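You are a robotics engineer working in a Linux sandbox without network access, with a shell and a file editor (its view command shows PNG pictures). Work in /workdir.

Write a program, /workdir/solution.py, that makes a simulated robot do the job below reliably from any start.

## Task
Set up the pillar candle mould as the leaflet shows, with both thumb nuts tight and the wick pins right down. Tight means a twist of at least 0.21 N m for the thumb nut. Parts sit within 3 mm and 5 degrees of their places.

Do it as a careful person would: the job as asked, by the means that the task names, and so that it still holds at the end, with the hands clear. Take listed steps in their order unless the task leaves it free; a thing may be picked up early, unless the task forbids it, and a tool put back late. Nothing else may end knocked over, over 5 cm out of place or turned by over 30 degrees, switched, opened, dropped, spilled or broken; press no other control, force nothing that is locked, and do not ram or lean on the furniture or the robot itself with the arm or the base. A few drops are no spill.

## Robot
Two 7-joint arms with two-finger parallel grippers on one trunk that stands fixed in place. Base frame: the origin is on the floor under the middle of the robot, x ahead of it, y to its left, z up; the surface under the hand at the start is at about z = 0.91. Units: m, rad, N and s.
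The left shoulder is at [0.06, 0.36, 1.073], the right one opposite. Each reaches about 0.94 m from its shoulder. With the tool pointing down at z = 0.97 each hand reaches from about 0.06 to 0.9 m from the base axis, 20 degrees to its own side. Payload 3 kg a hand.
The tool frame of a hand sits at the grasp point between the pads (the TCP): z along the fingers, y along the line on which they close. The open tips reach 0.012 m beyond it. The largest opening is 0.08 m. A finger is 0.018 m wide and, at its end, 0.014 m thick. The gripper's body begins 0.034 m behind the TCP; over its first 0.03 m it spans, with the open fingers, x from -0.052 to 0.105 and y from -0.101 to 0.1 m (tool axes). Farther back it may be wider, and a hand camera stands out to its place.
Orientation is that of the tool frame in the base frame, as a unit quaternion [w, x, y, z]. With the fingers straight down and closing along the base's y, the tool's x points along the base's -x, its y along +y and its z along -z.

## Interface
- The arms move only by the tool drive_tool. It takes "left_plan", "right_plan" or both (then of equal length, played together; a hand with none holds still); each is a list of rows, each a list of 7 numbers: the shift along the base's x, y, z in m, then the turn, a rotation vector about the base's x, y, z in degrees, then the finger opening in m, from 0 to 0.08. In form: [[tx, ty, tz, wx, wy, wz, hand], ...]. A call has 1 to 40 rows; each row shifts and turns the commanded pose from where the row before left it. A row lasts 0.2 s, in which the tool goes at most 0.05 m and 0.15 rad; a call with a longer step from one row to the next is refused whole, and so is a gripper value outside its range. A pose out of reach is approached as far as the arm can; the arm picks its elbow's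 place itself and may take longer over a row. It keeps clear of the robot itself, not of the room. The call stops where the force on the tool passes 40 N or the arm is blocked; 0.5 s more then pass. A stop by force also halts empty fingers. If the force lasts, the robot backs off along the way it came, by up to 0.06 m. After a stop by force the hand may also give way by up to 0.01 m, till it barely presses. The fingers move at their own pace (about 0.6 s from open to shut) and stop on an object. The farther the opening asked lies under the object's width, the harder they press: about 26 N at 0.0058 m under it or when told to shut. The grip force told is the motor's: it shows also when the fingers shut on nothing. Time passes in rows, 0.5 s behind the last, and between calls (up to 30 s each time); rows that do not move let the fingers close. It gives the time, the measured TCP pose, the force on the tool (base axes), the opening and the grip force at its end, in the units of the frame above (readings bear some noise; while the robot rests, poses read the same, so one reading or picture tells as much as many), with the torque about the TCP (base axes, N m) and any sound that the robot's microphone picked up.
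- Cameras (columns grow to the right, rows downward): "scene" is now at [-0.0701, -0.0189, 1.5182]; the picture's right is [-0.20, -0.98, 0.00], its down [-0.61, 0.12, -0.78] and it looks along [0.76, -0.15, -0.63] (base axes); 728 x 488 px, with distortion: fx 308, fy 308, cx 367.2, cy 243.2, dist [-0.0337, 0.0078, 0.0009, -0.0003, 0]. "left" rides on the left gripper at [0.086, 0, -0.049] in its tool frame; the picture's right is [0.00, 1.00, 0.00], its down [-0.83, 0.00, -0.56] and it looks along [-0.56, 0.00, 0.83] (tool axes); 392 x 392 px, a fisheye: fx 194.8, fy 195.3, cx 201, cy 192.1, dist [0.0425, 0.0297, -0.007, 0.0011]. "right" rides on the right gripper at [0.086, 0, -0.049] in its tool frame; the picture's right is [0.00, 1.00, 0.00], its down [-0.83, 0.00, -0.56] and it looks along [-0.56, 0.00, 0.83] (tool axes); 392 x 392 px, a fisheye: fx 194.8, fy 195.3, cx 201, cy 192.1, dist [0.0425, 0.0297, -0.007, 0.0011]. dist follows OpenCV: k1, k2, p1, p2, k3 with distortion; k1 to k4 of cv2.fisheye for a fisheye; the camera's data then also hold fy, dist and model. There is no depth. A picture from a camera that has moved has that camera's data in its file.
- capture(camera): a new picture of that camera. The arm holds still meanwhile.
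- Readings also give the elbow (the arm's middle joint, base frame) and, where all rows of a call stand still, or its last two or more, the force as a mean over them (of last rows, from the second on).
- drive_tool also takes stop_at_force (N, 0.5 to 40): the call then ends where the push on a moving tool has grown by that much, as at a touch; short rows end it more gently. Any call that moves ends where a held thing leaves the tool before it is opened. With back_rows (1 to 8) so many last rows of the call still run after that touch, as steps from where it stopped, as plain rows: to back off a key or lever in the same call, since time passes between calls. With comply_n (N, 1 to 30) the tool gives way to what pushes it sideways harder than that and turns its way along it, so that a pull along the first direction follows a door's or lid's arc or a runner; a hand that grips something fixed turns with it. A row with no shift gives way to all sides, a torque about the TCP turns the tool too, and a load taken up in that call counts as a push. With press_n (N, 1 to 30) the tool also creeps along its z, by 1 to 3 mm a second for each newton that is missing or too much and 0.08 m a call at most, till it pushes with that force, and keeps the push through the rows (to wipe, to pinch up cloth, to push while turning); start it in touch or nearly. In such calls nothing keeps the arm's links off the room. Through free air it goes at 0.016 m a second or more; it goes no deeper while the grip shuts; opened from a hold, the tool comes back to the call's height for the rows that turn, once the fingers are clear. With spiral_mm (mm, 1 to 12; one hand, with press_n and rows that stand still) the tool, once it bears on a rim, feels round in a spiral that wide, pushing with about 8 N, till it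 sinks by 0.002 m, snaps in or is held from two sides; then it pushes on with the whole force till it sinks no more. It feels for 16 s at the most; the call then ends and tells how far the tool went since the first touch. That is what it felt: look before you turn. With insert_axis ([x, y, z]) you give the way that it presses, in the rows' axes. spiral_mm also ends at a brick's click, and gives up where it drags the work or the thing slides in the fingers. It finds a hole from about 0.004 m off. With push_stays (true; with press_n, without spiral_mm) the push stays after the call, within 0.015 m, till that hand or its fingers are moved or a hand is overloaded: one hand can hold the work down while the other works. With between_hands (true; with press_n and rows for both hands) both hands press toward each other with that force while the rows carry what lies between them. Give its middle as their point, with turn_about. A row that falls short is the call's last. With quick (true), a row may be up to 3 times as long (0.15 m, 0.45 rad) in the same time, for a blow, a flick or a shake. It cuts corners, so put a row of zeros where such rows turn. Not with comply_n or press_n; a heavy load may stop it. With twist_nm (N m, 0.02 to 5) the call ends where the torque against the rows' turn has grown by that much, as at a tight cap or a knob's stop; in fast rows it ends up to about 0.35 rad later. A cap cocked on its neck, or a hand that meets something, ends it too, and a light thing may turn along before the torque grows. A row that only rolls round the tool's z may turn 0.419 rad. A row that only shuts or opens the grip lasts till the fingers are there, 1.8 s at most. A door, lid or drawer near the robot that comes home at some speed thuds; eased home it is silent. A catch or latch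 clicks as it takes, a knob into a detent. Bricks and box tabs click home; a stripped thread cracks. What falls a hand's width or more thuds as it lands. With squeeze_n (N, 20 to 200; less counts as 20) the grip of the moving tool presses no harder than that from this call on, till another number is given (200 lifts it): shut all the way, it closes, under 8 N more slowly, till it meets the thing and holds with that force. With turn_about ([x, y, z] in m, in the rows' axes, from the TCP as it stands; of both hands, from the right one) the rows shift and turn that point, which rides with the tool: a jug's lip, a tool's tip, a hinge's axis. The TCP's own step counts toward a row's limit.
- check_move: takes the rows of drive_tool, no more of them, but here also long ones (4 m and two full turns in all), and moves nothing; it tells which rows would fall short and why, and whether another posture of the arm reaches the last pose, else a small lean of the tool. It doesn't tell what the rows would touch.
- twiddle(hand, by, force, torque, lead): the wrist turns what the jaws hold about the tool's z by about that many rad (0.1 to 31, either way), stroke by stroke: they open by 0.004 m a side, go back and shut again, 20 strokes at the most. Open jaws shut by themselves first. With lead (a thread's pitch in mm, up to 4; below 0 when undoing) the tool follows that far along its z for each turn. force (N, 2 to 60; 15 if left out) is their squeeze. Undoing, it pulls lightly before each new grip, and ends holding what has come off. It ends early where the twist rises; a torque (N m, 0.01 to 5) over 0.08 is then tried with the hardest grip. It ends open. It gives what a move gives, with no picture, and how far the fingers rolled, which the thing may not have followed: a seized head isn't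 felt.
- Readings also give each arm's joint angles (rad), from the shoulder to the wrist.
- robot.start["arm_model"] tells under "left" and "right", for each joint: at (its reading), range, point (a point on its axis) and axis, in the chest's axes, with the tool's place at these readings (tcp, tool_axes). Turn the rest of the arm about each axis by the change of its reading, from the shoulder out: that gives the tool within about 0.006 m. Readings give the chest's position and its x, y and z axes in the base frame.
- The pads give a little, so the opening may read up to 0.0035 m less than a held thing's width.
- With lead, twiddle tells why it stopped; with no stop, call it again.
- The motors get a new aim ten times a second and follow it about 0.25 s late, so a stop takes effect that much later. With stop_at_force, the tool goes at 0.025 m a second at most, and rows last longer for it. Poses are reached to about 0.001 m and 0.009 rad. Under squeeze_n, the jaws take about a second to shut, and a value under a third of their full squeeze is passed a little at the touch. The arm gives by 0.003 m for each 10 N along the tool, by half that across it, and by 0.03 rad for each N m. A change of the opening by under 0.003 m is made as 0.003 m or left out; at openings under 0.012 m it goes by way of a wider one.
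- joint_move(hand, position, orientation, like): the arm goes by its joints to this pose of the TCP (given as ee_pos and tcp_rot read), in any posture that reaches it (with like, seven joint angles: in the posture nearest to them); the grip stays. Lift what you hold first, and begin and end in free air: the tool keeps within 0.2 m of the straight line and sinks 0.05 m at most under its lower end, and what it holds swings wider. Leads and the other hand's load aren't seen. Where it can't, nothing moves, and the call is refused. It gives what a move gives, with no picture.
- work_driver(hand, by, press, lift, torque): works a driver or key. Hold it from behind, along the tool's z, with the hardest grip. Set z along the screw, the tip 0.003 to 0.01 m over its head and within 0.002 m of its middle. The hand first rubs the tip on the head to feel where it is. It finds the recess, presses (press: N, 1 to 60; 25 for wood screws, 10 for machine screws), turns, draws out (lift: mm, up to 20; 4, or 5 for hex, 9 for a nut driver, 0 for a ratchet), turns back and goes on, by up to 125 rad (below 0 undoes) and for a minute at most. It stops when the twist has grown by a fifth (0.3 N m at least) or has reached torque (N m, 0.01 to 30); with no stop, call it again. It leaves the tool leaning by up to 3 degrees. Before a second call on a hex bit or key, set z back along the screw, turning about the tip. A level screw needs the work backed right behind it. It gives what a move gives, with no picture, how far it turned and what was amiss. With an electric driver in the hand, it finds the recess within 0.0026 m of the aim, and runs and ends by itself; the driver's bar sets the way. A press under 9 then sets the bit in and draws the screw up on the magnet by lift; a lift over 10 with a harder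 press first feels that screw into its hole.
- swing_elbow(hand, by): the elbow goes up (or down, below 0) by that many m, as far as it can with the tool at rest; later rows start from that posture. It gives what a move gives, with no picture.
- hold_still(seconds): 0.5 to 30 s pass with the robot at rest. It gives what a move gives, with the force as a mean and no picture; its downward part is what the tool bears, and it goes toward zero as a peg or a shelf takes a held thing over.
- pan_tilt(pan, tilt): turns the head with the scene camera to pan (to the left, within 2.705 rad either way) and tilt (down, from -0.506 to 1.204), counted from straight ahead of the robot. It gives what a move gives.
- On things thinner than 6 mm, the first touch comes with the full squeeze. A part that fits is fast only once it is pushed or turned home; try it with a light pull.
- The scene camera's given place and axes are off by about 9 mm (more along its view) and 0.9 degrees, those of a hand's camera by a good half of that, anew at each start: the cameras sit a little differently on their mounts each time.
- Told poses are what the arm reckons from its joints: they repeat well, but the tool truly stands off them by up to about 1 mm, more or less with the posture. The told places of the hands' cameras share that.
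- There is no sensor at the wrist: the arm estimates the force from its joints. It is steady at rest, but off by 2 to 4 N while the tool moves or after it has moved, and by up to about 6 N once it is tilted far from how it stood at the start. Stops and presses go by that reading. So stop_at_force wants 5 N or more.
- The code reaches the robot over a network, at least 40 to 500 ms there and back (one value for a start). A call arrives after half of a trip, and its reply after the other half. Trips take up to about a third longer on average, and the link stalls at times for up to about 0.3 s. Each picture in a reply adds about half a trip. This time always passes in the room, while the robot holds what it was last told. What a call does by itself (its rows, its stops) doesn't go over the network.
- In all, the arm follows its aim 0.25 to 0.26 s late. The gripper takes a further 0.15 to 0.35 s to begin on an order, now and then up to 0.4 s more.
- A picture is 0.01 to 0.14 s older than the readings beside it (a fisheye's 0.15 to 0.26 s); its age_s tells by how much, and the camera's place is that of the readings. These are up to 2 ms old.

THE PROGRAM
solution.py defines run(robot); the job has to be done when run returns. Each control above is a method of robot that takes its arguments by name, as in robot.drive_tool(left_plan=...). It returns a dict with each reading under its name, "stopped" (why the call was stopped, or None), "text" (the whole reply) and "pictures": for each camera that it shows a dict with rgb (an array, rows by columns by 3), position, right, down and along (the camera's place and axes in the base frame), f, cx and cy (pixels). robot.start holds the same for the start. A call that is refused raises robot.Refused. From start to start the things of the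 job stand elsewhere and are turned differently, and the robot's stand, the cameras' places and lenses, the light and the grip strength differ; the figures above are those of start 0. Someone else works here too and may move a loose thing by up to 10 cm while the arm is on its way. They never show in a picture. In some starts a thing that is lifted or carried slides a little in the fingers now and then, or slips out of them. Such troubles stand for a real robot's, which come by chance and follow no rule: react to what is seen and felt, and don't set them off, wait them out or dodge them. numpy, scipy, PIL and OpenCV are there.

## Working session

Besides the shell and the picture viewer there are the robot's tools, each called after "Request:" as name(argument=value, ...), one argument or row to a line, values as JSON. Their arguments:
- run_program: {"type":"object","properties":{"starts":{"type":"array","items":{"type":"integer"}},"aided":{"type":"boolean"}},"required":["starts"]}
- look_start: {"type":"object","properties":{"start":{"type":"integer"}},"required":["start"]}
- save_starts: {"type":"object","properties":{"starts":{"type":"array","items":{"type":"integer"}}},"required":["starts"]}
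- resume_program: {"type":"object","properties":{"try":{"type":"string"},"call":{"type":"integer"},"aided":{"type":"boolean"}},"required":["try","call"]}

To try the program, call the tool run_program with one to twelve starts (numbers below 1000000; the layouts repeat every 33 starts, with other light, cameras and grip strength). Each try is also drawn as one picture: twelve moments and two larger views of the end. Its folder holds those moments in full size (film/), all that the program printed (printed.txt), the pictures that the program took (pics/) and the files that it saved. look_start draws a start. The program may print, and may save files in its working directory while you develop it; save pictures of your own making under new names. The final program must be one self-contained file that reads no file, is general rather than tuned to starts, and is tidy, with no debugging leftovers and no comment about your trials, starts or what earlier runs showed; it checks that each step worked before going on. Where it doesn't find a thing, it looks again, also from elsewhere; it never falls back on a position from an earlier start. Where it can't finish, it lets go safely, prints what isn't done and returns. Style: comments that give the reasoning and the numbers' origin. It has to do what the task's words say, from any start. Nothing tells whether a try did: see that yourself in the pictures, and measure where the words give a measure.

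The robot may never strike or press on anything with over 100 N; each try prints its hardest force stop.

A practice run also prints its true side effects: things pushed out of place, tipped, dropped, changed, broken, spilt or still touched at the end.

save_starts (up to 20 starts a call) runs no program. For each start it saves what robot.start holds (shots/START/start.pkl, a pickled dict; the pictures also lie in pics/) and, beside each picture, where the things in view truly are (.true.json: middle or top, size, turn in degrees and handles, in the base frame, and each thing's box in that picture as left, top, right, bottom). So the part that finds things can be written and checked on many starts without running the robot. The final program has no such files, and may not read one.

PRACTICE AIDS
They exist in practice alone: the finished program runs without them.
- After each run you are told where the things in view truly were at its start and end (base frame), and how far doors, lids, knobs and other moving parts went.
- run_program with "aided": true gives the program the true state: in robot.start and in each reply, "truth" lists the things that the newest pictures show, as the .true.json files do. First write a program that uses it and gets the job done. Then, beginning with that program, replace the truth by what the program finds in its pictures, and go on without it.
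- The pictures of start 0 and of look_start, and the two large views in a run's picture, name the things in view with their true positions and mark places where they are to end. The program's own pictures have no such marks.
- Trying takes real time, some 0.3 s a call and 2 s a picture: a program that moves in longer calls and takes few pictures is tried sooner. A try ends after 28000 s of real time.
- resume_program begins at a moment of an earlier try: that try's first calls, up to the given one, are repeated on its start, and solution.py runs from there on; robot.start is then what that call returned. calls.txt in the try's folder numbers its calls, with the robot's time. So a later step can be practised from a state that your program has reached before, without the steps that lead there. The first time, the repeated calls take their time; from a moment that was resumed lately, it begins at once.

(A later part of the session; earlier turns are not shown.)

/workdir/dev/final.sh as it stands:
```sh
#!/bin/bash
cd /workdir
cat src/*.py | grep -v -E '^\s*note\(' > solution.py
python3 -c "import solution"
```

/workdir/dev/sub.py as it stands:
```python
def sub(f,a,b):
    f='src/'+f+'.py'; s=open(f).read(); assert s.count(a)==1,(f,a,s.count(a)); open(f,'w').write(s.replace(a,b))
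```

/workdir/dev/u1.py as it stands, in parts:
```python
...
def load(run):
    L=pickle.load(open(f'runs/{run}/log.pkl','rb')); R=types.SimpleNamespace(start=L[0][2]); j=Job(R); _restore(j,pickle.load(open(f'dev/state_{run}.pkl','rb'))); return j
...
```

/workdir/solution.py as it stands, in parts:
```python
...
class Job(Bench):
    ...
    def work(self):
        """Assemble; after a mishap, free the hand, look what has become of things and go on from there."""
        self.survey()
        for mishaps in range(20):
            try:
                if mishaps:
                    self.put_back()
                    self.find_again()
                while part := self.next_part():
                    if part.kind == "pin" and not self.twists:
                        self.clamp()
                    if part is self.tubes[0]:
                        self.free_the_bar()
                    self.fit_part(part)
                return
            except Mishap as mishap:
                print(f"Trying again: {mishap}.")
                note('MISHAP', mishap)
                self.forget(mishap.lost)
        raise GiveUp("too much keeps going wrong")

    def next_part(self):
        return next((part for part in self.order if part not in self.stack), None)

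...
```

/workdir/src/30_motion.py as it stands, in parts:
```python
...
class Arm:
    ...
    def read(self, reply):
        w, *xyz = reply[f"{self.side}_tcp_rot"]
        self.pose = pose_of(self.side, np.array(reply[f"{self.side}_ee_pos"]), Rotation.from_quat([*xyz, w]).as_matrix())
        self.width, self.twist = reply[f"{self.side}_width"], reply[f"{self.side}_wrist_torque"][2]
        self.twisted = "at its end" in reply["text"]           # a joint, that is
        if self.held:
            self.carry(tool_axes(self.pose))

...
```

Request:
run_program(
  starts=[274,275,276,277,278,279,280,281],
)

```text
start 274: the program ran to its end; ended at 1049 s after 600 calls; force stops 0; side effects: none; picture: runs/049_start274/film.png
truly, at the start (base frame, m): mould plate middle [0.678, -0.175, 0.978], turned -90.0 degrees; red silicone cone middle [0.655, 0.013, 0.922], turned -30.0 degrees; narrow mould tube middle [0.587, 0.109, 0.95], turned 39.0 degrees; yellow silicone cone middle [0.797, -0.203, 0.922], turned 62.0 degrees; medium mould tube middle [0.704, 0.148, 0.95], turned -163.0 degrees; blue silicone cone middle [0.572, 0.026, 0.922], turned 108.0 degrees; wide mould tube middle [0.749, 0.06, 0.95], turned -51.0 degrees; clamp bar middle [0.525, -0.197, 0.916], turned -81.0 degrees; wick pin middle [0.763, -0.386, 0.977], turned 11.0 degrees; wick pin middle [0.772, -0.435, 0.977], turned 11.0 degrees; wick pin middle [0.78, -0.477, 0.977], turned 11.0 degrees; thumb nut middle [0.635, -0.36, 0.917], turned -159.0 degrees; thumb nut middle [0.563, -0.493, 0.917], turned 153.0 degrees
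truly, at the end (base frame, m): mould plate middle [0.68, -0.176, 0.978], turned -91.0 degrees; red silicone cone middle [0.681, -0.112, 0.934], turned 119.0 degrees; narrow mould tube middle [0.681, -0.112, 0.976], turned -98.0 degrees; yellow silicone cone middle [0.68, -0.176, 0.934], turned 102.0 degrees; medium mould tube middle [0.68, -0.176, 0.976], turned 26.0 degrees; blue silicone cone middle [0.679, -0.24, 0.934], turned -151.0 degrees; wide mould tube middle [0.679, -0.24, 0.976], turned 159.0 degrees; clamp bar middle [0.68, -0.176, 1.022], turned -91.0 degrees; wick pin middle [0.681, -0.112, 0.987], turned 90.0 degrees; wick pin middle [0.679, -0.241, 0.987], turned -91.0 degrees; wick pin middle [0.68, -0.176, 0.987], turned -91.0 degrees; thumb nut middle [0.681, -0.07, 1.035], turned -134.0 degrees; thumb nut middle [0.678, -0.282, 1.035], turned 160.0 degrees
truly, parts that move: sink unit cupboard door turns from 0 (shut) to 94 (open) degrees: 0 at the start, 0 to 0 on the way, 0 at the end
Trying again: the medium cone is not where it was.
The nuts hold 0.33 and 0.28 N m.
The mould is set up.

start 275: the program ran to its end; ended at 1078 s after 694 calls; force stops 0; side effects: none; picture: runs/049_start275/film.png
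truly, at the start (base frame, m): mould plate middle [0.685, -0.192, 0.978], turned -90.0 degrees; red silicone cone middle [0.762, -0.017, 0.922], turned -120.0 degrees; narrow mould tube middle [0.781, -0.097, 0.95], turned 97.0 degrees; yellow silicone cone middle [0.576, -0.117, 0.922], turned -168.0 degrees; medium mould tube middle [0.579, 0.14, 0.95], turned 66.0 degrees; blue silicone cone middle [0.595, 0.03, 0.922], turned -62.0 degrees; wide mould tube middle [0.692, 0.064, 0.95], turned -168.0 degrees; clamp bar middle [0.521, -0.436, 0.916], turned 89.0 degrees; wick pin middle [0.747, -0.377, 0.977], turned -14.0 degrees; wick pin middle [0.735, -0.426, 0.977], turned -14.0 degrees; wick pin middle [0.725, -0.467, 0.977], turned -14.0 degrees; thumb nut middle [0.595, -0.225, 0.917], turned 98.0 degrees; thumb nut middle [0.636, -0.471, 0.917], turned -1.0 degrees; pin holder middle [0.735, -0.424, 0.932], turned -104.0 degrees; leaflet middle [0.949, -0.207, 1.043], turned -84.0 degrees
truly, at the end (base frame, m): mould plate middle [0.686, -0.193, 0.978], turned -90.0 degrees; red silicone cone middle [0.687, -0.129, 0.934], turned -138.0 degrees; narrow mould tube middle [0.687, -0.129, 0.976], turned -83.0 degrees; yellow silicone cone middle [0.686, -0.193, 0.934], turned 126.0 degrees; medium mould tube middle [0.687, -0.193, 0.976], turned 37.0 degrees; blue silicone cone middle [0.686, -0.257, 0.934], turned 15.0 degrees; wide mould tube middle [0.686, -0.257, 0.976], turned 116.0 degrees; clamp bar middle [0.687, -0.193, 1.022], turned 90.0 degrees; wick pin middle [0.687, -0.193, 0.987], turned 89.0 degrees; wick pin middle [0.687, -0.129, 0.987], turned 90.0 degrees; wick pin middle [0.686, -0.257, 0.987], turned 90.0 degrees; thumb nut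 middle [0.686, -0.087, 1.035], turned 113.0 degrees; thumb nut middle [0.686, -0.299, 1.035], turned 4.0 degrees
truly, parts that move: sink unit cupboard door turns from 0 (shut) to 94 (open) degrees: 0 at the start, 0 to 0 on the way, 0 at the end
Trying again: the narrow cone is not where it was.
Trying again: the nut slipped out of the fingers.
The nuts hold 0.48 and 0.37 N m.
The mould is set up.

start 276: the program ran to its end; ended at 981 s after 592 calls; force stops 0; side effects: none; picture: runs/049_start276/film.png
truly, at the start (base frame, m): mould plate middle [0.749, -0.144, 0.978], turned 90.0 degrees; red silicone cone middle [0.646, -0.075, 0.922], turned 172.0 degrees; narrow mould tube middle [0.774, 0.032, 0.95], turned 76.0 degrees; yellow silicone cone middle [0.642, -0.164, 0.922], turned -48.0 degrees; medium mould tube middle [0.498, 0.027, 0.95], turned 28.0 degrees; blue silicone cone middle [0.601, 0.038, 0.922], turned -115.0 degrees; wide mould tube middle [0.669, 0.138, 0.95], turned 31.0 degrees; clamp bar middle [0.556, -0.182, 0.916], turned -86.0 degrees; wick pin middle [0.69, -0.383, 0.977], turned 20.0 degrees; wick pin middle [0.707, -0.429, 0.977], turned 20.0 degrees; wick pin middle [0.721, -0.469, 0.977], turned 20.0 degrees; thumb nut middle [0.627, -0.244, 0.917], turned -21.0 degrees; thumb nut middle [0.658, -0.54, 0.917], turned 157.0 degrees; pin holder middle [0.706, -0.428, 0.932], turned -70.0 degrees
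truly, at the end (base frame, m): mould plate middle [0.749, -0.144, 0.978], turned 90.0 degrees; red silicone cone middle [0.748, -0.209, 0.934], turned 171.0 degrees; narrow mould tube middle [0.748, -0.209, 0.976], turned -80.0 degrees; yellow silicone cone middle [0.748, -0.145, 0.934], turned -42.0 degrees; medium mould tube middle [0.749, -0.144, 0.976], turned 3.0 degrees; blue silicone cone middle [0.749, -0.08, 0.934], turned 127.0 degrees; wide mould tube middle [0.749, -0.08, 0.976], turned 154.0 degrees; clamp bar middle [0.749, -0.144, 1.022], turned -90.0 degrees; wick pin middle [0.749, -0.209, 0.987], turned 90.0 degrees; wick pin middle [0.749, -0.144, 0.987], turned -90.0 degrees; wick pin middle [0.749, -0.08, 0.987], turned -89.0 degrees; thumb nut middle [0.748, -0.25, 1.035], turned -23.0 degrees; thumb nut middle [0.749, -0.038, 1.035], turned -148.0 degrees
truly, parts that move: sink unit cupboard door turns from 0 (shut) to 94 (open) degrees: 0 at the start, 0 to 0 on the way, 0 at the end
The nuts hold 0.35 and 0.29 N m.
The mould is set up.

start 277: the program ran to its end; ended at 911 s after 616 calls; force stops 0; side effects: none; picture: runs/049_start277/film.png
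truly, at the start (base frame, m): mould plate middle [0.649, -0.147, 0.978], turned -92.0 degrees; red silicone cone middle [0.763, -0.065, 0.922], turned 171.0 degrees; narrow mould tube middle [0.746, -0.227, 0.95], turned -138.0 degrees; yellow silicone cone middle [0.742, 0.135, 0.922], turned -57.0 degrees; medium mould tube middle [0.513, 0.101, 0.95], turned -140.0 degrees; blue silicone cone middle [0.545, 0.013, 0.922], turned -1.0 degrees; wide mould tube middle [0.655, 0.133, 0.95], turned 95.0 degrees; clamp bar middle [0.536, -0.154, 0.916], turned -80.0 degrees; wick pin middle [0.736, -0.352, 0.977], turned 7.0 degrees; wick pin middle [0.742, -0.402, 0.977], turned 7.0 degrees; wick pin middle [0.747, -0.444, 0.977], turned 7.0 degrees; thumb nut middle [0.565, -0.311, 0.917], turned -153.0 degrees; thumb nut middle [0.542, -0.513, 0.917], turned 91.0 degrees; pin holder middle [0.741, -0.4, 0.932], turned -83.0 degrees
truly, at the end (base frame, m): mould plate middle [0.65, -0.147, 0.978], turned -93.0 degrees; red silicone cone middle [0.652, -0.082, 0.934], turned -3.0 degrees; narrow mould tube middle [0.652, -0.082, 0.976], turned 113.0 degrees; yellow silicone cone middle [0.649, -0.147, 0.934], turned -169.0 degrees; medium mould tube middle [0.65, -0.147, 0.976], turned -166.0 degrees; blue silicone cone middle [0.647, -0.21, 0.934], turned 40.0 degrees; wide mould tube middle [0.647, -0.21, 0.976], turned -3.0 degrees; clamp bar middle [0.65, -0.146, 1.022], turned -93.0 degrees; wick pin middle [0.653, -0.083, 0.987], turned 87.0 degrees; wick pin middle [0.65, -0.147, 0.987], turned 87.0 degrees; wick pin middle [0.647, -0.21, 0.987], turned 88.0 degrees; thumb nut middle [0.655, -0.041, 1.035], turned -152.0 degrees; thumb nut middle [0.645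, -0.252, 1.035], turned 109.0 degrees
truly, parts that move: sink unit cupboard door turns from 0 (shut) to 94 (open) degrees: 0 at the start, 0 to 0 on the way, 0 at the end
The nuts hold 0.47 and 0.42 N m.
The mould is set up.

start 278: the program ran to its end; ended at 1024 s after 611 calls; force stops 0; side effects: none; picture: runs/049_start278/film.png
truly, at the start (base frame, m): mould plate middle [0.663, -0.217, 0.978], turned -86.0 degrees; red silicone cone middle [0.792, -0.117, 0.922], turned -2.0 degrees; narrow mould tube middle [0.792, -0.289, 0.95], turned -110.0 degrees; yellow silicone cone middle [0.733, -0.005, 0.922], turned 160.0 degrees; medium mould tube middle [0.519, -0.015, 0.95], turned 95.0 degrees; blue silicone cone middle [0.616, 0.024, 0.922], turned 16.0 degrees; wide mould tube middle [0.895, 0.103, 0.95], turned -84.0 degrees; clamp bar middle [0.509, -0.261, 0.916], turned -88.0 degrees; wick pin middle [0.685, -0.418, 0.977], turned 30.0 degrees; wick pin middle [0.71, -0.461, 0.977], turned 30.0 degrees; wick pin middle [0.731, -0.498, 0.977], turned 30.0 degrees; thumb nut middle [0.601, -0.386, 0.917], turned -119.0 degrees; thumb nut middle [0.574, -0.51, 0.917], turned -8.0 degrees; pin holder middle [0.709, -0.459, 0.932], turned -60.0 degrees
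truly, at the end (base frame, m): mould plate middle [0.664, -0.218, 0.978], turned -86.0 degrees; red silicone cone middle [0.659, -0.153, 0.934], turned -172.0 degrees; narrow mould tube middle [0.659, -0.153, 0.976], turned 84.0 degrees; yellow silicone cone middle [0.663, -0.217, 0.934], turned 105.0 degrees; medium mould tube middle [0.664, -0.218, 0.976], turned 71.0 degrees; blue silicone cone middle [0.668, -0.281, 0.934], turned 65.0 degrees; wide mould tube middle [0.669, -0.281, 0.976], turned 1.0 degrees; clamp bar middle [0.664, -0.217, 1.022], turned -86.0 degrees; wick pin middle [0.659, -0.154, 0.987], turned 94.0 degrees; wick pin middle [0.664, -0.217, 0.987], turned 70.0 degrees; wick pin middle [0.669, -0.281, 0.987], turned 94.0 degrees; thumb nut middle [0.672, -0.323, 1.035], turned -96.0 degrees; thumb nut middle [0.655, -0.112, 1.035], turned -5.0 degrees
truly, parts that move: sink unit cupboard door turns from 0 (shut) to 94 (open) degrees: 0 at the start, 0 to 0 on the way, 0 at the end
The nuts hold 0.52 and 0.55 N m.
The mould is set up.

start 279: the program ran to its end; ended at 1060 s after 728 calls; force stops 0; side effects: none; picture: runs/049_start279/film.png
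truly, at the start (base frame, m): mould plate middle [0.682, -0.167, 0.978], turned -90.0 degrees; red silicone cone middle [0.794, -0.215, 0.922], turned -73.0 degrees; narrow mould tube middle [0.726, 0.061, 0.95], turned 49.0 degrees; yellow silicone cone middle [0.817, -0.131, 0.922], turned -25.0 degrees; medium mould tube middle [0.886, 0.125, 0.95], turned -159.0 degrees; blue silicone cone middle [0.55, 0.116, 0.922], turned -113.0 degrees; wide mould tube middle [0.58, 0.005, 0.95], turned 80.0 degrees; clamp bar middle [0.552, -0.198, 0.916], turned -110.0 degrees; wick pin middle [0.691, -0.404, 0.977], turned -25.0 degrees; wick pin middle [0.67, -0.449, 0.977], turned -25.0 degrees; wick pin middle [0.652, -0.487, 0.977], turned -25.0 degrees; thumb nut middle [0.568, -0.377, 0.917], turned 2.0 degrees; thumb nut middle [0.536, -0.475, 0.917], turned 6.0 degrees
truly, at the end (base frame, m): mould plate middle [0.685, -0.168, 0.978], turned -90.0 degrees; red silicone cone middle [0.685, -0.103, 0.934], turned 119.0 degrees; narrow mould tube middle [0.685, -0.103, 0.976], turned 180.0 degrees; yellow silicone cone middle [0.685, -0.168, 0.934], turned 8.0 degrees; medium mould tube middle [0.685, -0.168, 0.976], turned -60.0 degrees; blue silicone cone middle [0.684, -0.231, 0.934], turned -130.0 degrees; wide mould tube middle [0.684, -0.231, 0.976], turned 57.0 degrees; clamp bar middle [0.686, -0.168, 1.022], turned -90.0 degrees; wick pin middle [0.685, -0.103, 0.987], turned 90.0 degrees; wick pin middle [0.685, -0.231, 0.987], turned 91.0 degrees; wick pin middle [0.686, -0.168, 0.987], turned 90.0 degrees; thumb nut middle [0.685, -0.062, 1.035], turned 54.0 degrees; thumb nut middle [0.685, -0.274, 1.035], turned 4.0 degrees; pin holder middle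 [0.672, -0.446, 0.932], turned -115.0 degrees
truly, parts that move: sink unit cupboard door turns from 0 (shut) to 94 (open) degrees: 0 at the start, 0 to 0 on the way, 0 at the end
The nuts hold 0.40 and 0.37 N m.
The mould is set up.

start 280: the program ran to its end; ended at 921 s after 613 calls; force stops 0; side effects: none; picture: runs/049_start280/film.png
truly, at the start (base frame, m): mould plate middle [0.659, -0.161, 0.978], turned -88.0 degrees; red silicone cone middle [0.886, 0.106, 0.922], turned 123.0 degrees; narrow mould tube middle [0.768, 0.039, 0.95], turned -175.0 degrees; yellow silicone cone middle [0.763, -0.156, 0.922], turned 3.0 degrees; medium mould tube middle [0.583, 0.052, 0.95], turned -86.0 degrees; blue silicone cone middle [0.674, 0.043, 0.922], turned 71.0 degrees; wide mould tube middle [0.606, 0.141, 0.95], turned 63.0 degrees; clamp bar middle [0.538, -0.111, 0.916], turned -70.0 degrees; wick pin middle [0.745, -0.36, 0.977], turned 12.0 degrees; wick pin middle [0.755, -0.409, 0.977], turned 12.0 degrees; wick pin middle [0.764, -0.45, 0.977], turned 12.0 degrees; thumb nut middle [0.545, -0.292, 0.917], turned 16.0 degrees; thumb nut middle [0.686, -0.519, 0.917], turned 9.0 degrees; pin holder middle [0.755, -0.407, 0.932], turned -78.0 degrees
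truly, at the end (base frame, m): mould plate middle [0.658, -0.161, 0.978], turned -87.0 degrees; red silicone cone middle [0.655, -0.097, 0.934], turned -14.0 degrees; narrow mould tube middle [0.654, -0.097, 0.976], turned -64.0 degrees; yellow silicone cone middle [0.658, -0.162, 0.934], turned 6.0 degrees; medium mould tube middle [0.657, -0.162, 0.976], turned -106.0 degrees; blue silicone cone middle [0.661, -0.225, 0.934], turned -12.0 degrees; wide mould tube middle [0.661, -0.225, 0.976], turned 10.0 degrees; clamp bar middle [0.658, -0.161, 1.022], turned -87.0 degrees; wick pin middle [0.661, -0.225, 0.987], turned 93.0 degrees; wick pin middle [0.655, -0.097, 0.987], turned 102.0 degrees; wick pin middle [0.658, -0.161, 0.987], turned 93.0 degrees; thumb nut middle [0.653, -0.055, 1.035], turned 26.0 degrees; thumb nut middle [0.662, -0.267, 1.035], turned 27.0 degrees
truly, parts that move: sink unit cupboard door turns from 0 (shut) to 94 (open) degrees: 0 at the start, 0 to 0 on the way, 0 at the end
The nuts hold 0.43 and 0.43 N m.
The mould is set up.

start 281: the program ran to its end; ended at 1175 s after 617 calls; force stops 0; side effects: none; picture: runs/049_start281/film.png
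truly, at the start (base frame, m): mould plate middle [0.665, -0.144, 0.978], turned -77.0 degrees; red silicone cone middle [0.776, 0.04, 0.922], turned 85.0 degrees; narrow mould tube middle [0.56, 0.141, 0.95], turned -29.0 degrees; yellow silicone cone middle [0.812, -0.104, 0.922], turned 87.0 degrees; medium mould tube middle [0.66, 0.14, 0.95], turned -32.0 degrees; blue silicone cone middle [0.578, 0.041, 0.922], turned -88.0 degrees; wide mould tube middle [0.654, 0.04, 0.95], turned 90.0 degrees; clamp bar middle [0.546, -0.139, 0.916], turned -99.0 degrees; wick pin middle [0.725, -0.335, 0.977], turned 23.0 degrees; wick pin middle [0.745, -0.381, 0.977], turned 23.0 degrees; wick pin middle [0.761, -0.42, 0.977], turned 23.0 degrees; thumb nut middle [0.558, -0.312, 0.917], turned -88.0 degrees; thumb nut middle [0.571, -0.521, 0.917], turned -145.0 degrees; pin holder middle [0.744, -0.379, 0.932], turned -67.0 degrees
truly, at the end (base frame, m): mould plate middle [0.665, -0.144, 0.978], turned -77.0 degrees; red silicone cone middle [0.65, -0.082, 0.934], turned -158.0 degrees; narrow mould tube middle [0.65, -0.082, 0.976], turned -156.0 degrees; yellow silicone cone middle [0.665, -0.144, 0.934], turned 129.0 degrees; medium mould tube middle [0.666, -0.144, 0.976], turned -144.0 degrees; blue silicone cone middle [0.679, -0.206, 0.934], turned 120.0 degrees; wide mould tube middle [0.679, -0.206, 0.976], turned 97.0 degrees; clamp bar middle [0.665, -0.144, 1.022], turned -77.0 degrees; wick pin middle [0.665, -0.143, 0.987], turned 103.0 degrees; wick pin middle [0.651, -0.082, 0.987], turned 103.0 degrees; wick pin middle [0.68, -0.206, 0.987], turned 103.0 degrees; thumb nut middle [0.688, -0.247, 1.035], turned -83.0 degrees; thumb nut middle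 [0.641, -0.041, 1.035], turned -123.0 degrees
truly, parts that move: sink unit cupboard door turns from 0 (shut) to 94 (open) degrees: 0 at the start, 0 to 0 on the way, 0 at the end
Trying again: the bar is not where it was.
The nuts hold 0.43 and 0.37 N m.
The mould is set up.
```

```bash
cd /workdir && for s in 274 276 275 281; do echo == $s; grep -E "#[0-9]+ (nut|wind|stroke) " runs/049_start$s/notes.txt | awk '{ if ($3=="nut") printf "n%s:%.1f/%.1f ", $4,$5,$10; else if ($3=="stroke") printf "(%d) ", $4; else {printf "\n   ["; for(i=4;i<=NF;i++) printf "%s ", $i; printf "]\n"} } END {print ""}'; done | cut -c1-260
```

```text
== 274
n0:7.4/7.5 (296) n0:7.0/6.5 (296) n0:5.4/5.4 (296) n0:4.5/4.4 (296) n0:3.4/3.4 (296) n0:2.2/2.4 (296) n0:1.2/1.3 (153) n0:0.7/0.8 n1:9.5/7.5 (296) n1:8.3/6.5 (296) n1:5.8/5.4 (296) n1:4.6/4.4 (296) n1:3.6/3.4 (296) n1:2.6/2.4 (296) n1:1.6/1.3 (153) n1:0.9/0.8 
   [1 20 280 0/14 -9/14 7/14 5/14 8/14 -12/14 -8/14 -6/14 -19/14 -14/14 -8/14 1/10 -3/8 13/10 5/14 ]
n0:0.5/0.8 
   [0 20 260 0/10 -5/10 6/10 -7/10 -12/10 -1/10 -5/10 -0/10 3/10 -1/10 2/8 4/8 8/10 -5/14 ]
n0:0.5/0.8 
   [0 45 8 0/6 29/8 23/12 20/14 20/14 3/12 -14/10 10/6 47/6 19/10 19/14 ]
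n1:0.6/0.8 
   [1 45 24 0/14 -3/14 18/12 14/10 19/6 35/6 22/10 8/14 27/14 7/14 -4/12 -11/8 16/6 20/8 17/12 ]

== 276
n0:7.8/7.5 (296) n0:6.8/6.5 (296) n0:5.7/5.4 (296) n0:4.9/4.4 (296) n0:3.8/3.4 (296) n0:2.7/2.4 (296) n0:1.7/1.3 (153) n0:1.3/0.8 n1:7.9/7.5 (296) n1:6.8/6.5 (296) n1:5.9/5.4 (296) n1:4.7/4.4 (296) n1:3.7/3.4 (296) n1:2.6/2.4 (296) n1:1.7/1.3 (153) n1:1.1/0.8 
   [1 20 260 0/14 1/14 -1/14 4/14 -7/14 2/14 6/14 4/14 -4/14 -7/14 -3/14 -1/14 7/8 9/12 ]
n0:1.0/0.8 
   [0 20 240 0/8 -8/8 0/8 1/8 1/8 -5/8 3/8 14/8 8/8 9/8 -1/8 12/8 23/14 ]
n0:0.7/0.8 
   [0 45 32 0/12 22/14 9/14 8/14 1/12 1/8 38/8 32/10 30/14 13/14 7/14 4/12 -3/10 17/8 29/8 30/12 27/14 ]
n1:0.7/0.8 
   [1 45 20 0/14 6/14 0/10 10/8 26/8 22/12 12/14 16/14 10/14 -8/12 -8/8 29/8 29/10 17/12 ]

== 275
n0:9.5/7.5 (296) n0:6.6/6.5 (296) n0:5.9/5.4 (296) n0:4.4/4.4 (296) n0:3.3/3.4 (296) n0:2.2/2.4 (296) n0:1.3/1.3 (153) n0:0.8/0.8 n1:8.8/7.5 (296) n1:8.0/6.5 (296) n1:5.2/5.4 (296) n1:4.1/4.4 (296) n1:3.1/3.4 (296) n1:1.9/2.4 (296) n1:1.0/1.3 (153) n1:0.5/0.8 
   [1 20 240 0/9 4/9 11/9 4/6 -1/6 -1/6 -11/6 -6/6 -5/6 -5/6 -8/6 7/6 16/12 ]
n0:0.5/0.8 
   [0 20 280 0/9 -4/9 1/9 -5/9 -4/9 -4/9 5/9 12/9 -1/9 8/9 3/9 15/9 8/9 12/9 12/12 ]
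n0:0.1/0.8 
   [0 45 4 0/9 33/12 36/12 20/9 7/6 21/6 52/6 44/6 40/9 37/12 ]
n1:1.8/0.8 
   [1 45 4 0/9 36/12 22/12 9/9 3/6 5/6 39/6 35/6 39/9 15/12 ]

== 281
n0:7.5/7.5 (296) n0:6.5/6.5 (296) n0:5.4/5.4 (296) n0:4.3/4.4 (296) n0:3.1/3.4 (296) n0:2.0/2.4 (296) n0:0.9/1.3 (153) n0:0.6/0.8 n1:8.0/7.5 (296) n1:7.1/6.5 (296) n1:5.1/5.4 (296) n1:4.8/4.4 (296) n1:3.2/3.4 (296) n1:2.6/2.4 (296) n1:1.8/1.3 (153) n1:0.5/0.8 
   [1 20 240 0/10 -14/7 -11/7 -10/7 -12/7 -4/7 -14/7 -19/7 -11/7 -19/7 -11/7 2/7 6/14 ]
n0:0.3/0.8 
   [0 20 280 0/10 -3/10 -10/10 -1/10 -8/10 5/10 -18/10 -14/7 -4/7 3/7 6/7 11/7 2/7 4/7 10/14 ]
n0:0.2/0.8 
   [0 45 32 0/10 34/10 23/10 22/10 16/10 18/7 47/7 40/7 23/10 18/10 21/10 0/10 2/7 21/7 38/7 33/10 23/14 ]
n1:0.9/0.8 
   [1 45 8 0/10 29/10 17/14 21/14 14/10 -0/7 34/7 40/7 30/10 35/14 24/14 ]
```

```bash
cd /workdir && export OMP_NUM_THREADS=1 && cat > dev/gf.py <<'E'
import glob,re,pickle,sys,numpy as np
for f in sorted(sum([glob.glob(f'runs/{p}_*/log.pkl') for p in sys.argv[1:]],[])):
    d=f[:-8]; t=open(d+'/printed.txt').read(); m=re.search(r'hold (\S+) and (\S+) N',t)
    if not m: continue
    n=open(d+'/notes.txt').read(); c=[int(x) for x in re.findall(r'#(\d+) wind \d 45',n)]
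    L=pickle.load(open(f,'rb'))
    g=[max(L[i][2]['right_grasp_force'] for i in range(k-6,k) if 'right_grasp_force' in L[i][2]) for k in c]
    z=[L[k][2]['right_ee_pos'][2] for k in c]
    print(d[5:],m[1],m[2],'grip',np.round(g,0),'z',np.round(np.array(z)*1000-1000,1))
E
python3 dev/gf.py 036 049
```

```text
036_start245 0.29 0.33 grip [28. 28.] z [45.9 44.4]
036_start251 0.50 0.48 grip [36. 35.] z [44.7 44.2]
036_start252 0.50 0.43 grip [37. 37.] z [43.9 44.6]
036_start253 0.55 0.40 grip [38. 38.] z [44.1 45.7]
036_start254 0.47 0.49 grip [31. 32.] z [43.3 44.3]
036_start255 0.38 0.33 grip [29. 30.] z [44.4 43.4]
036_start256 0.52 0.53 grip [38. 39.] z [43.8 45.6]
036_start257 0.31 0.25 grip [23. 24.] z [44.3 43.7]
036_start258 0.47 0.46 grip [40. 39.] z [43.9 44. ]
036_start259 0.57 0.37 grip [37. 37.] z [43.8 43.6]
036_start260 0.42 0.36 grip [39. 39.] z [44.4 45. ]
036_start261 0.40 0.29 grip [24. 24. 24. 24.] z [44.  43.5 46.1 43.8]
049_start274 0.33 0.28 grip [30. 29.] z [43.8 44.7]
049_start275 0.48 0.37 grip [40. 40.] z [44.8 45.3]
049_start276 0.35 0.29 grip [24. 25.] z [44.5 44.7]
049_start277 0.47 0.42 grip [36. 36.] z [45.1 45.6]
049_start278 0.52 0.55 grip [41. 41.] z [45. 44.]
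049_start279 0.40 0.37 grip [22. 22. 22. 22. 22. 22.] z [45.4 44.7 44.7 45.2 44.8 45.3]
049_start280 0.43 0.43 grip [34. 34.] z [44.2 44.9]
049_start281 0.43 0.37 grip [30. 30.] z [44.8 44.3]
```

```bash
cd /workdir && export OMP_NUM_THREADS=1 && cat > /tmp/ed.py <<'E'
exec(open('dev/sub.py').read())
sub('60_job', "                while part := self.next_part():", "                for part in islice(iter(self.next_part, None), 30):    # twelve parts; some may have to go on twice")
E
python3 /tmp/ed.py; dev/final.sh; cp solution.py bak/final_050.py; cp -r src bak/src_050; diff bak/final_037.py solution.py | grep '^>' | cut -c1-150; python3 - <<'E'
import ast,re
s=open('/workdir/solution.py').read(); t=ast.parse(s)
defs=[n.name for n in ast.walk(t) if isinstance(n,(ast.FunctionDef,ast.ClassDef))]+[x.id for n in t.body if isinstance(n,ast.Assign) for tg in n.targets for x in ast.walk(tg) if isinstance(x,ast.Name)]
print('unused',[d for d in set(defs) if len(re.findall(r'\b'+d+r'\b',s))<2])
print('note' in re.findall(r'\w+',s), 'traceback' in s, 'open(' in s, max(map(len,s.split('\n'))), len(s.split('\n')))
print([l.strip()[:110] for l in s.split('\n') if re.search(r'\b(trial|start \d|earlier run|practice|debug)',l,re.I)])
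E
```

```text
> THREAD = 0.0075                    # a nut slides down its stud to this far over the bar; then the thread bites
> # What comes nearest to the worktop as the hand leans: the corners of the block, the body and the
> # camera.  They are measured on the hand, which is rounder than its boxes, and have 3 mm to spare.
> HAND_CORNERS = np.array([(x, side * y, z) for side in (-1, 1) for x, y, z in
>                          ((-0.054, 0.018, -0.042), (-0.024, 0.102, -0.034), (0.024, 0.102, -0.034), (0.107, 0.020, -0.054))])
>     gaps = [pose[2] + (HAND_CORNERS @ axes[2]).min() - TABLE]
>     def look_round(self, point, height):
>         """Four pictures of a place from all round, by the right hand if it reaches: the left arm would have to cross it."""
>         arm = self.arms["right" if point[1] < 0 or np.linalg.norm((point - SHOULDER["right"])[:2]) < 0.835 else "left"]
>         views += self.look_round(self.plate.p, OVERHEAD + 0.015)                       # it takes every part
>         elif part in self.scene and part.kind == "nut":        # so stubby an outline says little of the tilt
>             known = [thing for thing in self.scene if thing is not part]
>             flats = [part.resting(turn(X, tilt)) for tilt in (0, 180)]
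>             on_plate = min((refined(views, flat.moved(flat.p + PLATE_HEIGHT * Z), known) for flat in flats), key=doubt)
>             if on_plate.support > enough:
>                 part.become(on_plate)
>     def find_again(self):
>             views += self.look_from(self.hand, poses) if poses else self.look_round(self.busy.pose, 1.13)
>         views = self.look_round(part.middle, part.heights()[1] + 0.04)
> FALLEN_LEANS = (45, 40, 35, 30, 20, 10, 0, -10, -20, -25, -30, -35, 50)    # as far as the worktop lets the hand lean
>     return part.tilt < 2 and part.p[2] < TABLE + (0.008 if part.kind == "pin" else 0.002)
>         if part.kind in ("cone", "nut"):           # by the ends of the pads, so that the hand can lean further
>             point = point - 0.006 * tool_axes([0, 0, 0, yaw, lean, 0])[:, 2]
>         axes = tool_axes([0, 0, 0, 0, lean, 0])
>         place = part.resting(axes @ hold[1])
>         body, tips = (place.p[2] - TABLE + ((corners - hold[0]) @ axes[2]).min()
>                       for corners in (HAND_CORNERS, np.array([(0.009, 0, 0.012), (-0.009, 0, 0.012)])))
>         drop = max(0.0045 - body, 0.002 - tips, 0)
>     That turns it by up to 90 degrees, so one that is upside down goes onto its side first, and squarely:
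>     a cone's weight lies only 3 mm from the edge of its flange, and tips it back from 97 degrees on.
>     A pin cannot stand, and is laid down.
>     if part.kind == "tube":    # either end may go up; it is held near that one
>         ways = [(0.025, 0), (-0.025, 180)]
>     else:
>         ways = [(0.0, FALLEN[part.kind][0] if part.kind == "pin" or part.tilt > 145 else 0)]
>         for side, (along, goal), lean, skew in product(sides, ways, FALLEN_LEANS, skews):
>                     self.find_again()
>                 for part in islice(iter(self.next_part, None), 30):    # twelve parts; some may have to go on twice
>     def next_part(self):
>         return next((part for part in self.order if part not in self.stack), None)
> 
>             self.find_again()
>         if (plan is None or plan[0] < SNUG) and depth < 2 and (ideal := self.uncover(part)):
>     def uncover(self, part):
>         """The best way to move a part, were the loose ones gone, or None.
> 
>         If it has fallen too near the mould for that, the mould comes apart again from the top, unless a nut has bitten.
>         """
>         def best(without=()):
>             return any_grasp(part, self.balls([part, *self.loose(), *without]))
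> 
>         bitten = any(nut in self.stack and self.gap(nut) < THREAD - 0.0005 for nut in self.nuts)
>         while (plan := best()) is None or plan[0] < 0:
>             upper = [other for other in self.order if other in self.stack and other.kind != "cone"]
>             if bitten or not upper or not (bare := best(upper)) or (plan and bare[0] < plan[0] + SNUG):
>                 break
>             self.stack.remove(upper[-1])
>             self.ferry(upper[-1], [bare[1]], 1)
>         return plan
> 
>             if part is not self.next_part():       # it has fallen onto its seat, or others have had to come off
>         # Counted turns give its height to 0.2 mm, the picture to 3 mm; but only that shows if it has not followed.
>         nut.p = np.append(nut.p[:2], np.clip(nut.p[2], copy.p[2] - 0.003, copy.p[2] + 0.003))
>         """Spin a nut down in long strokes, of 1 mm each, until it is 0.8 mm over the bar.
>         It must not touch yet: the bar would rock on the nearest tube, and its far end rise by 14 times as much.
>             degrees = min(sweep, (self.gap(nut) - 0.0008) / PITCH * 360)
>         for _ in range(4):         # strokes enough even if the count of turns is 3 mm out
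unused []
False False False 143 1829
[]
```

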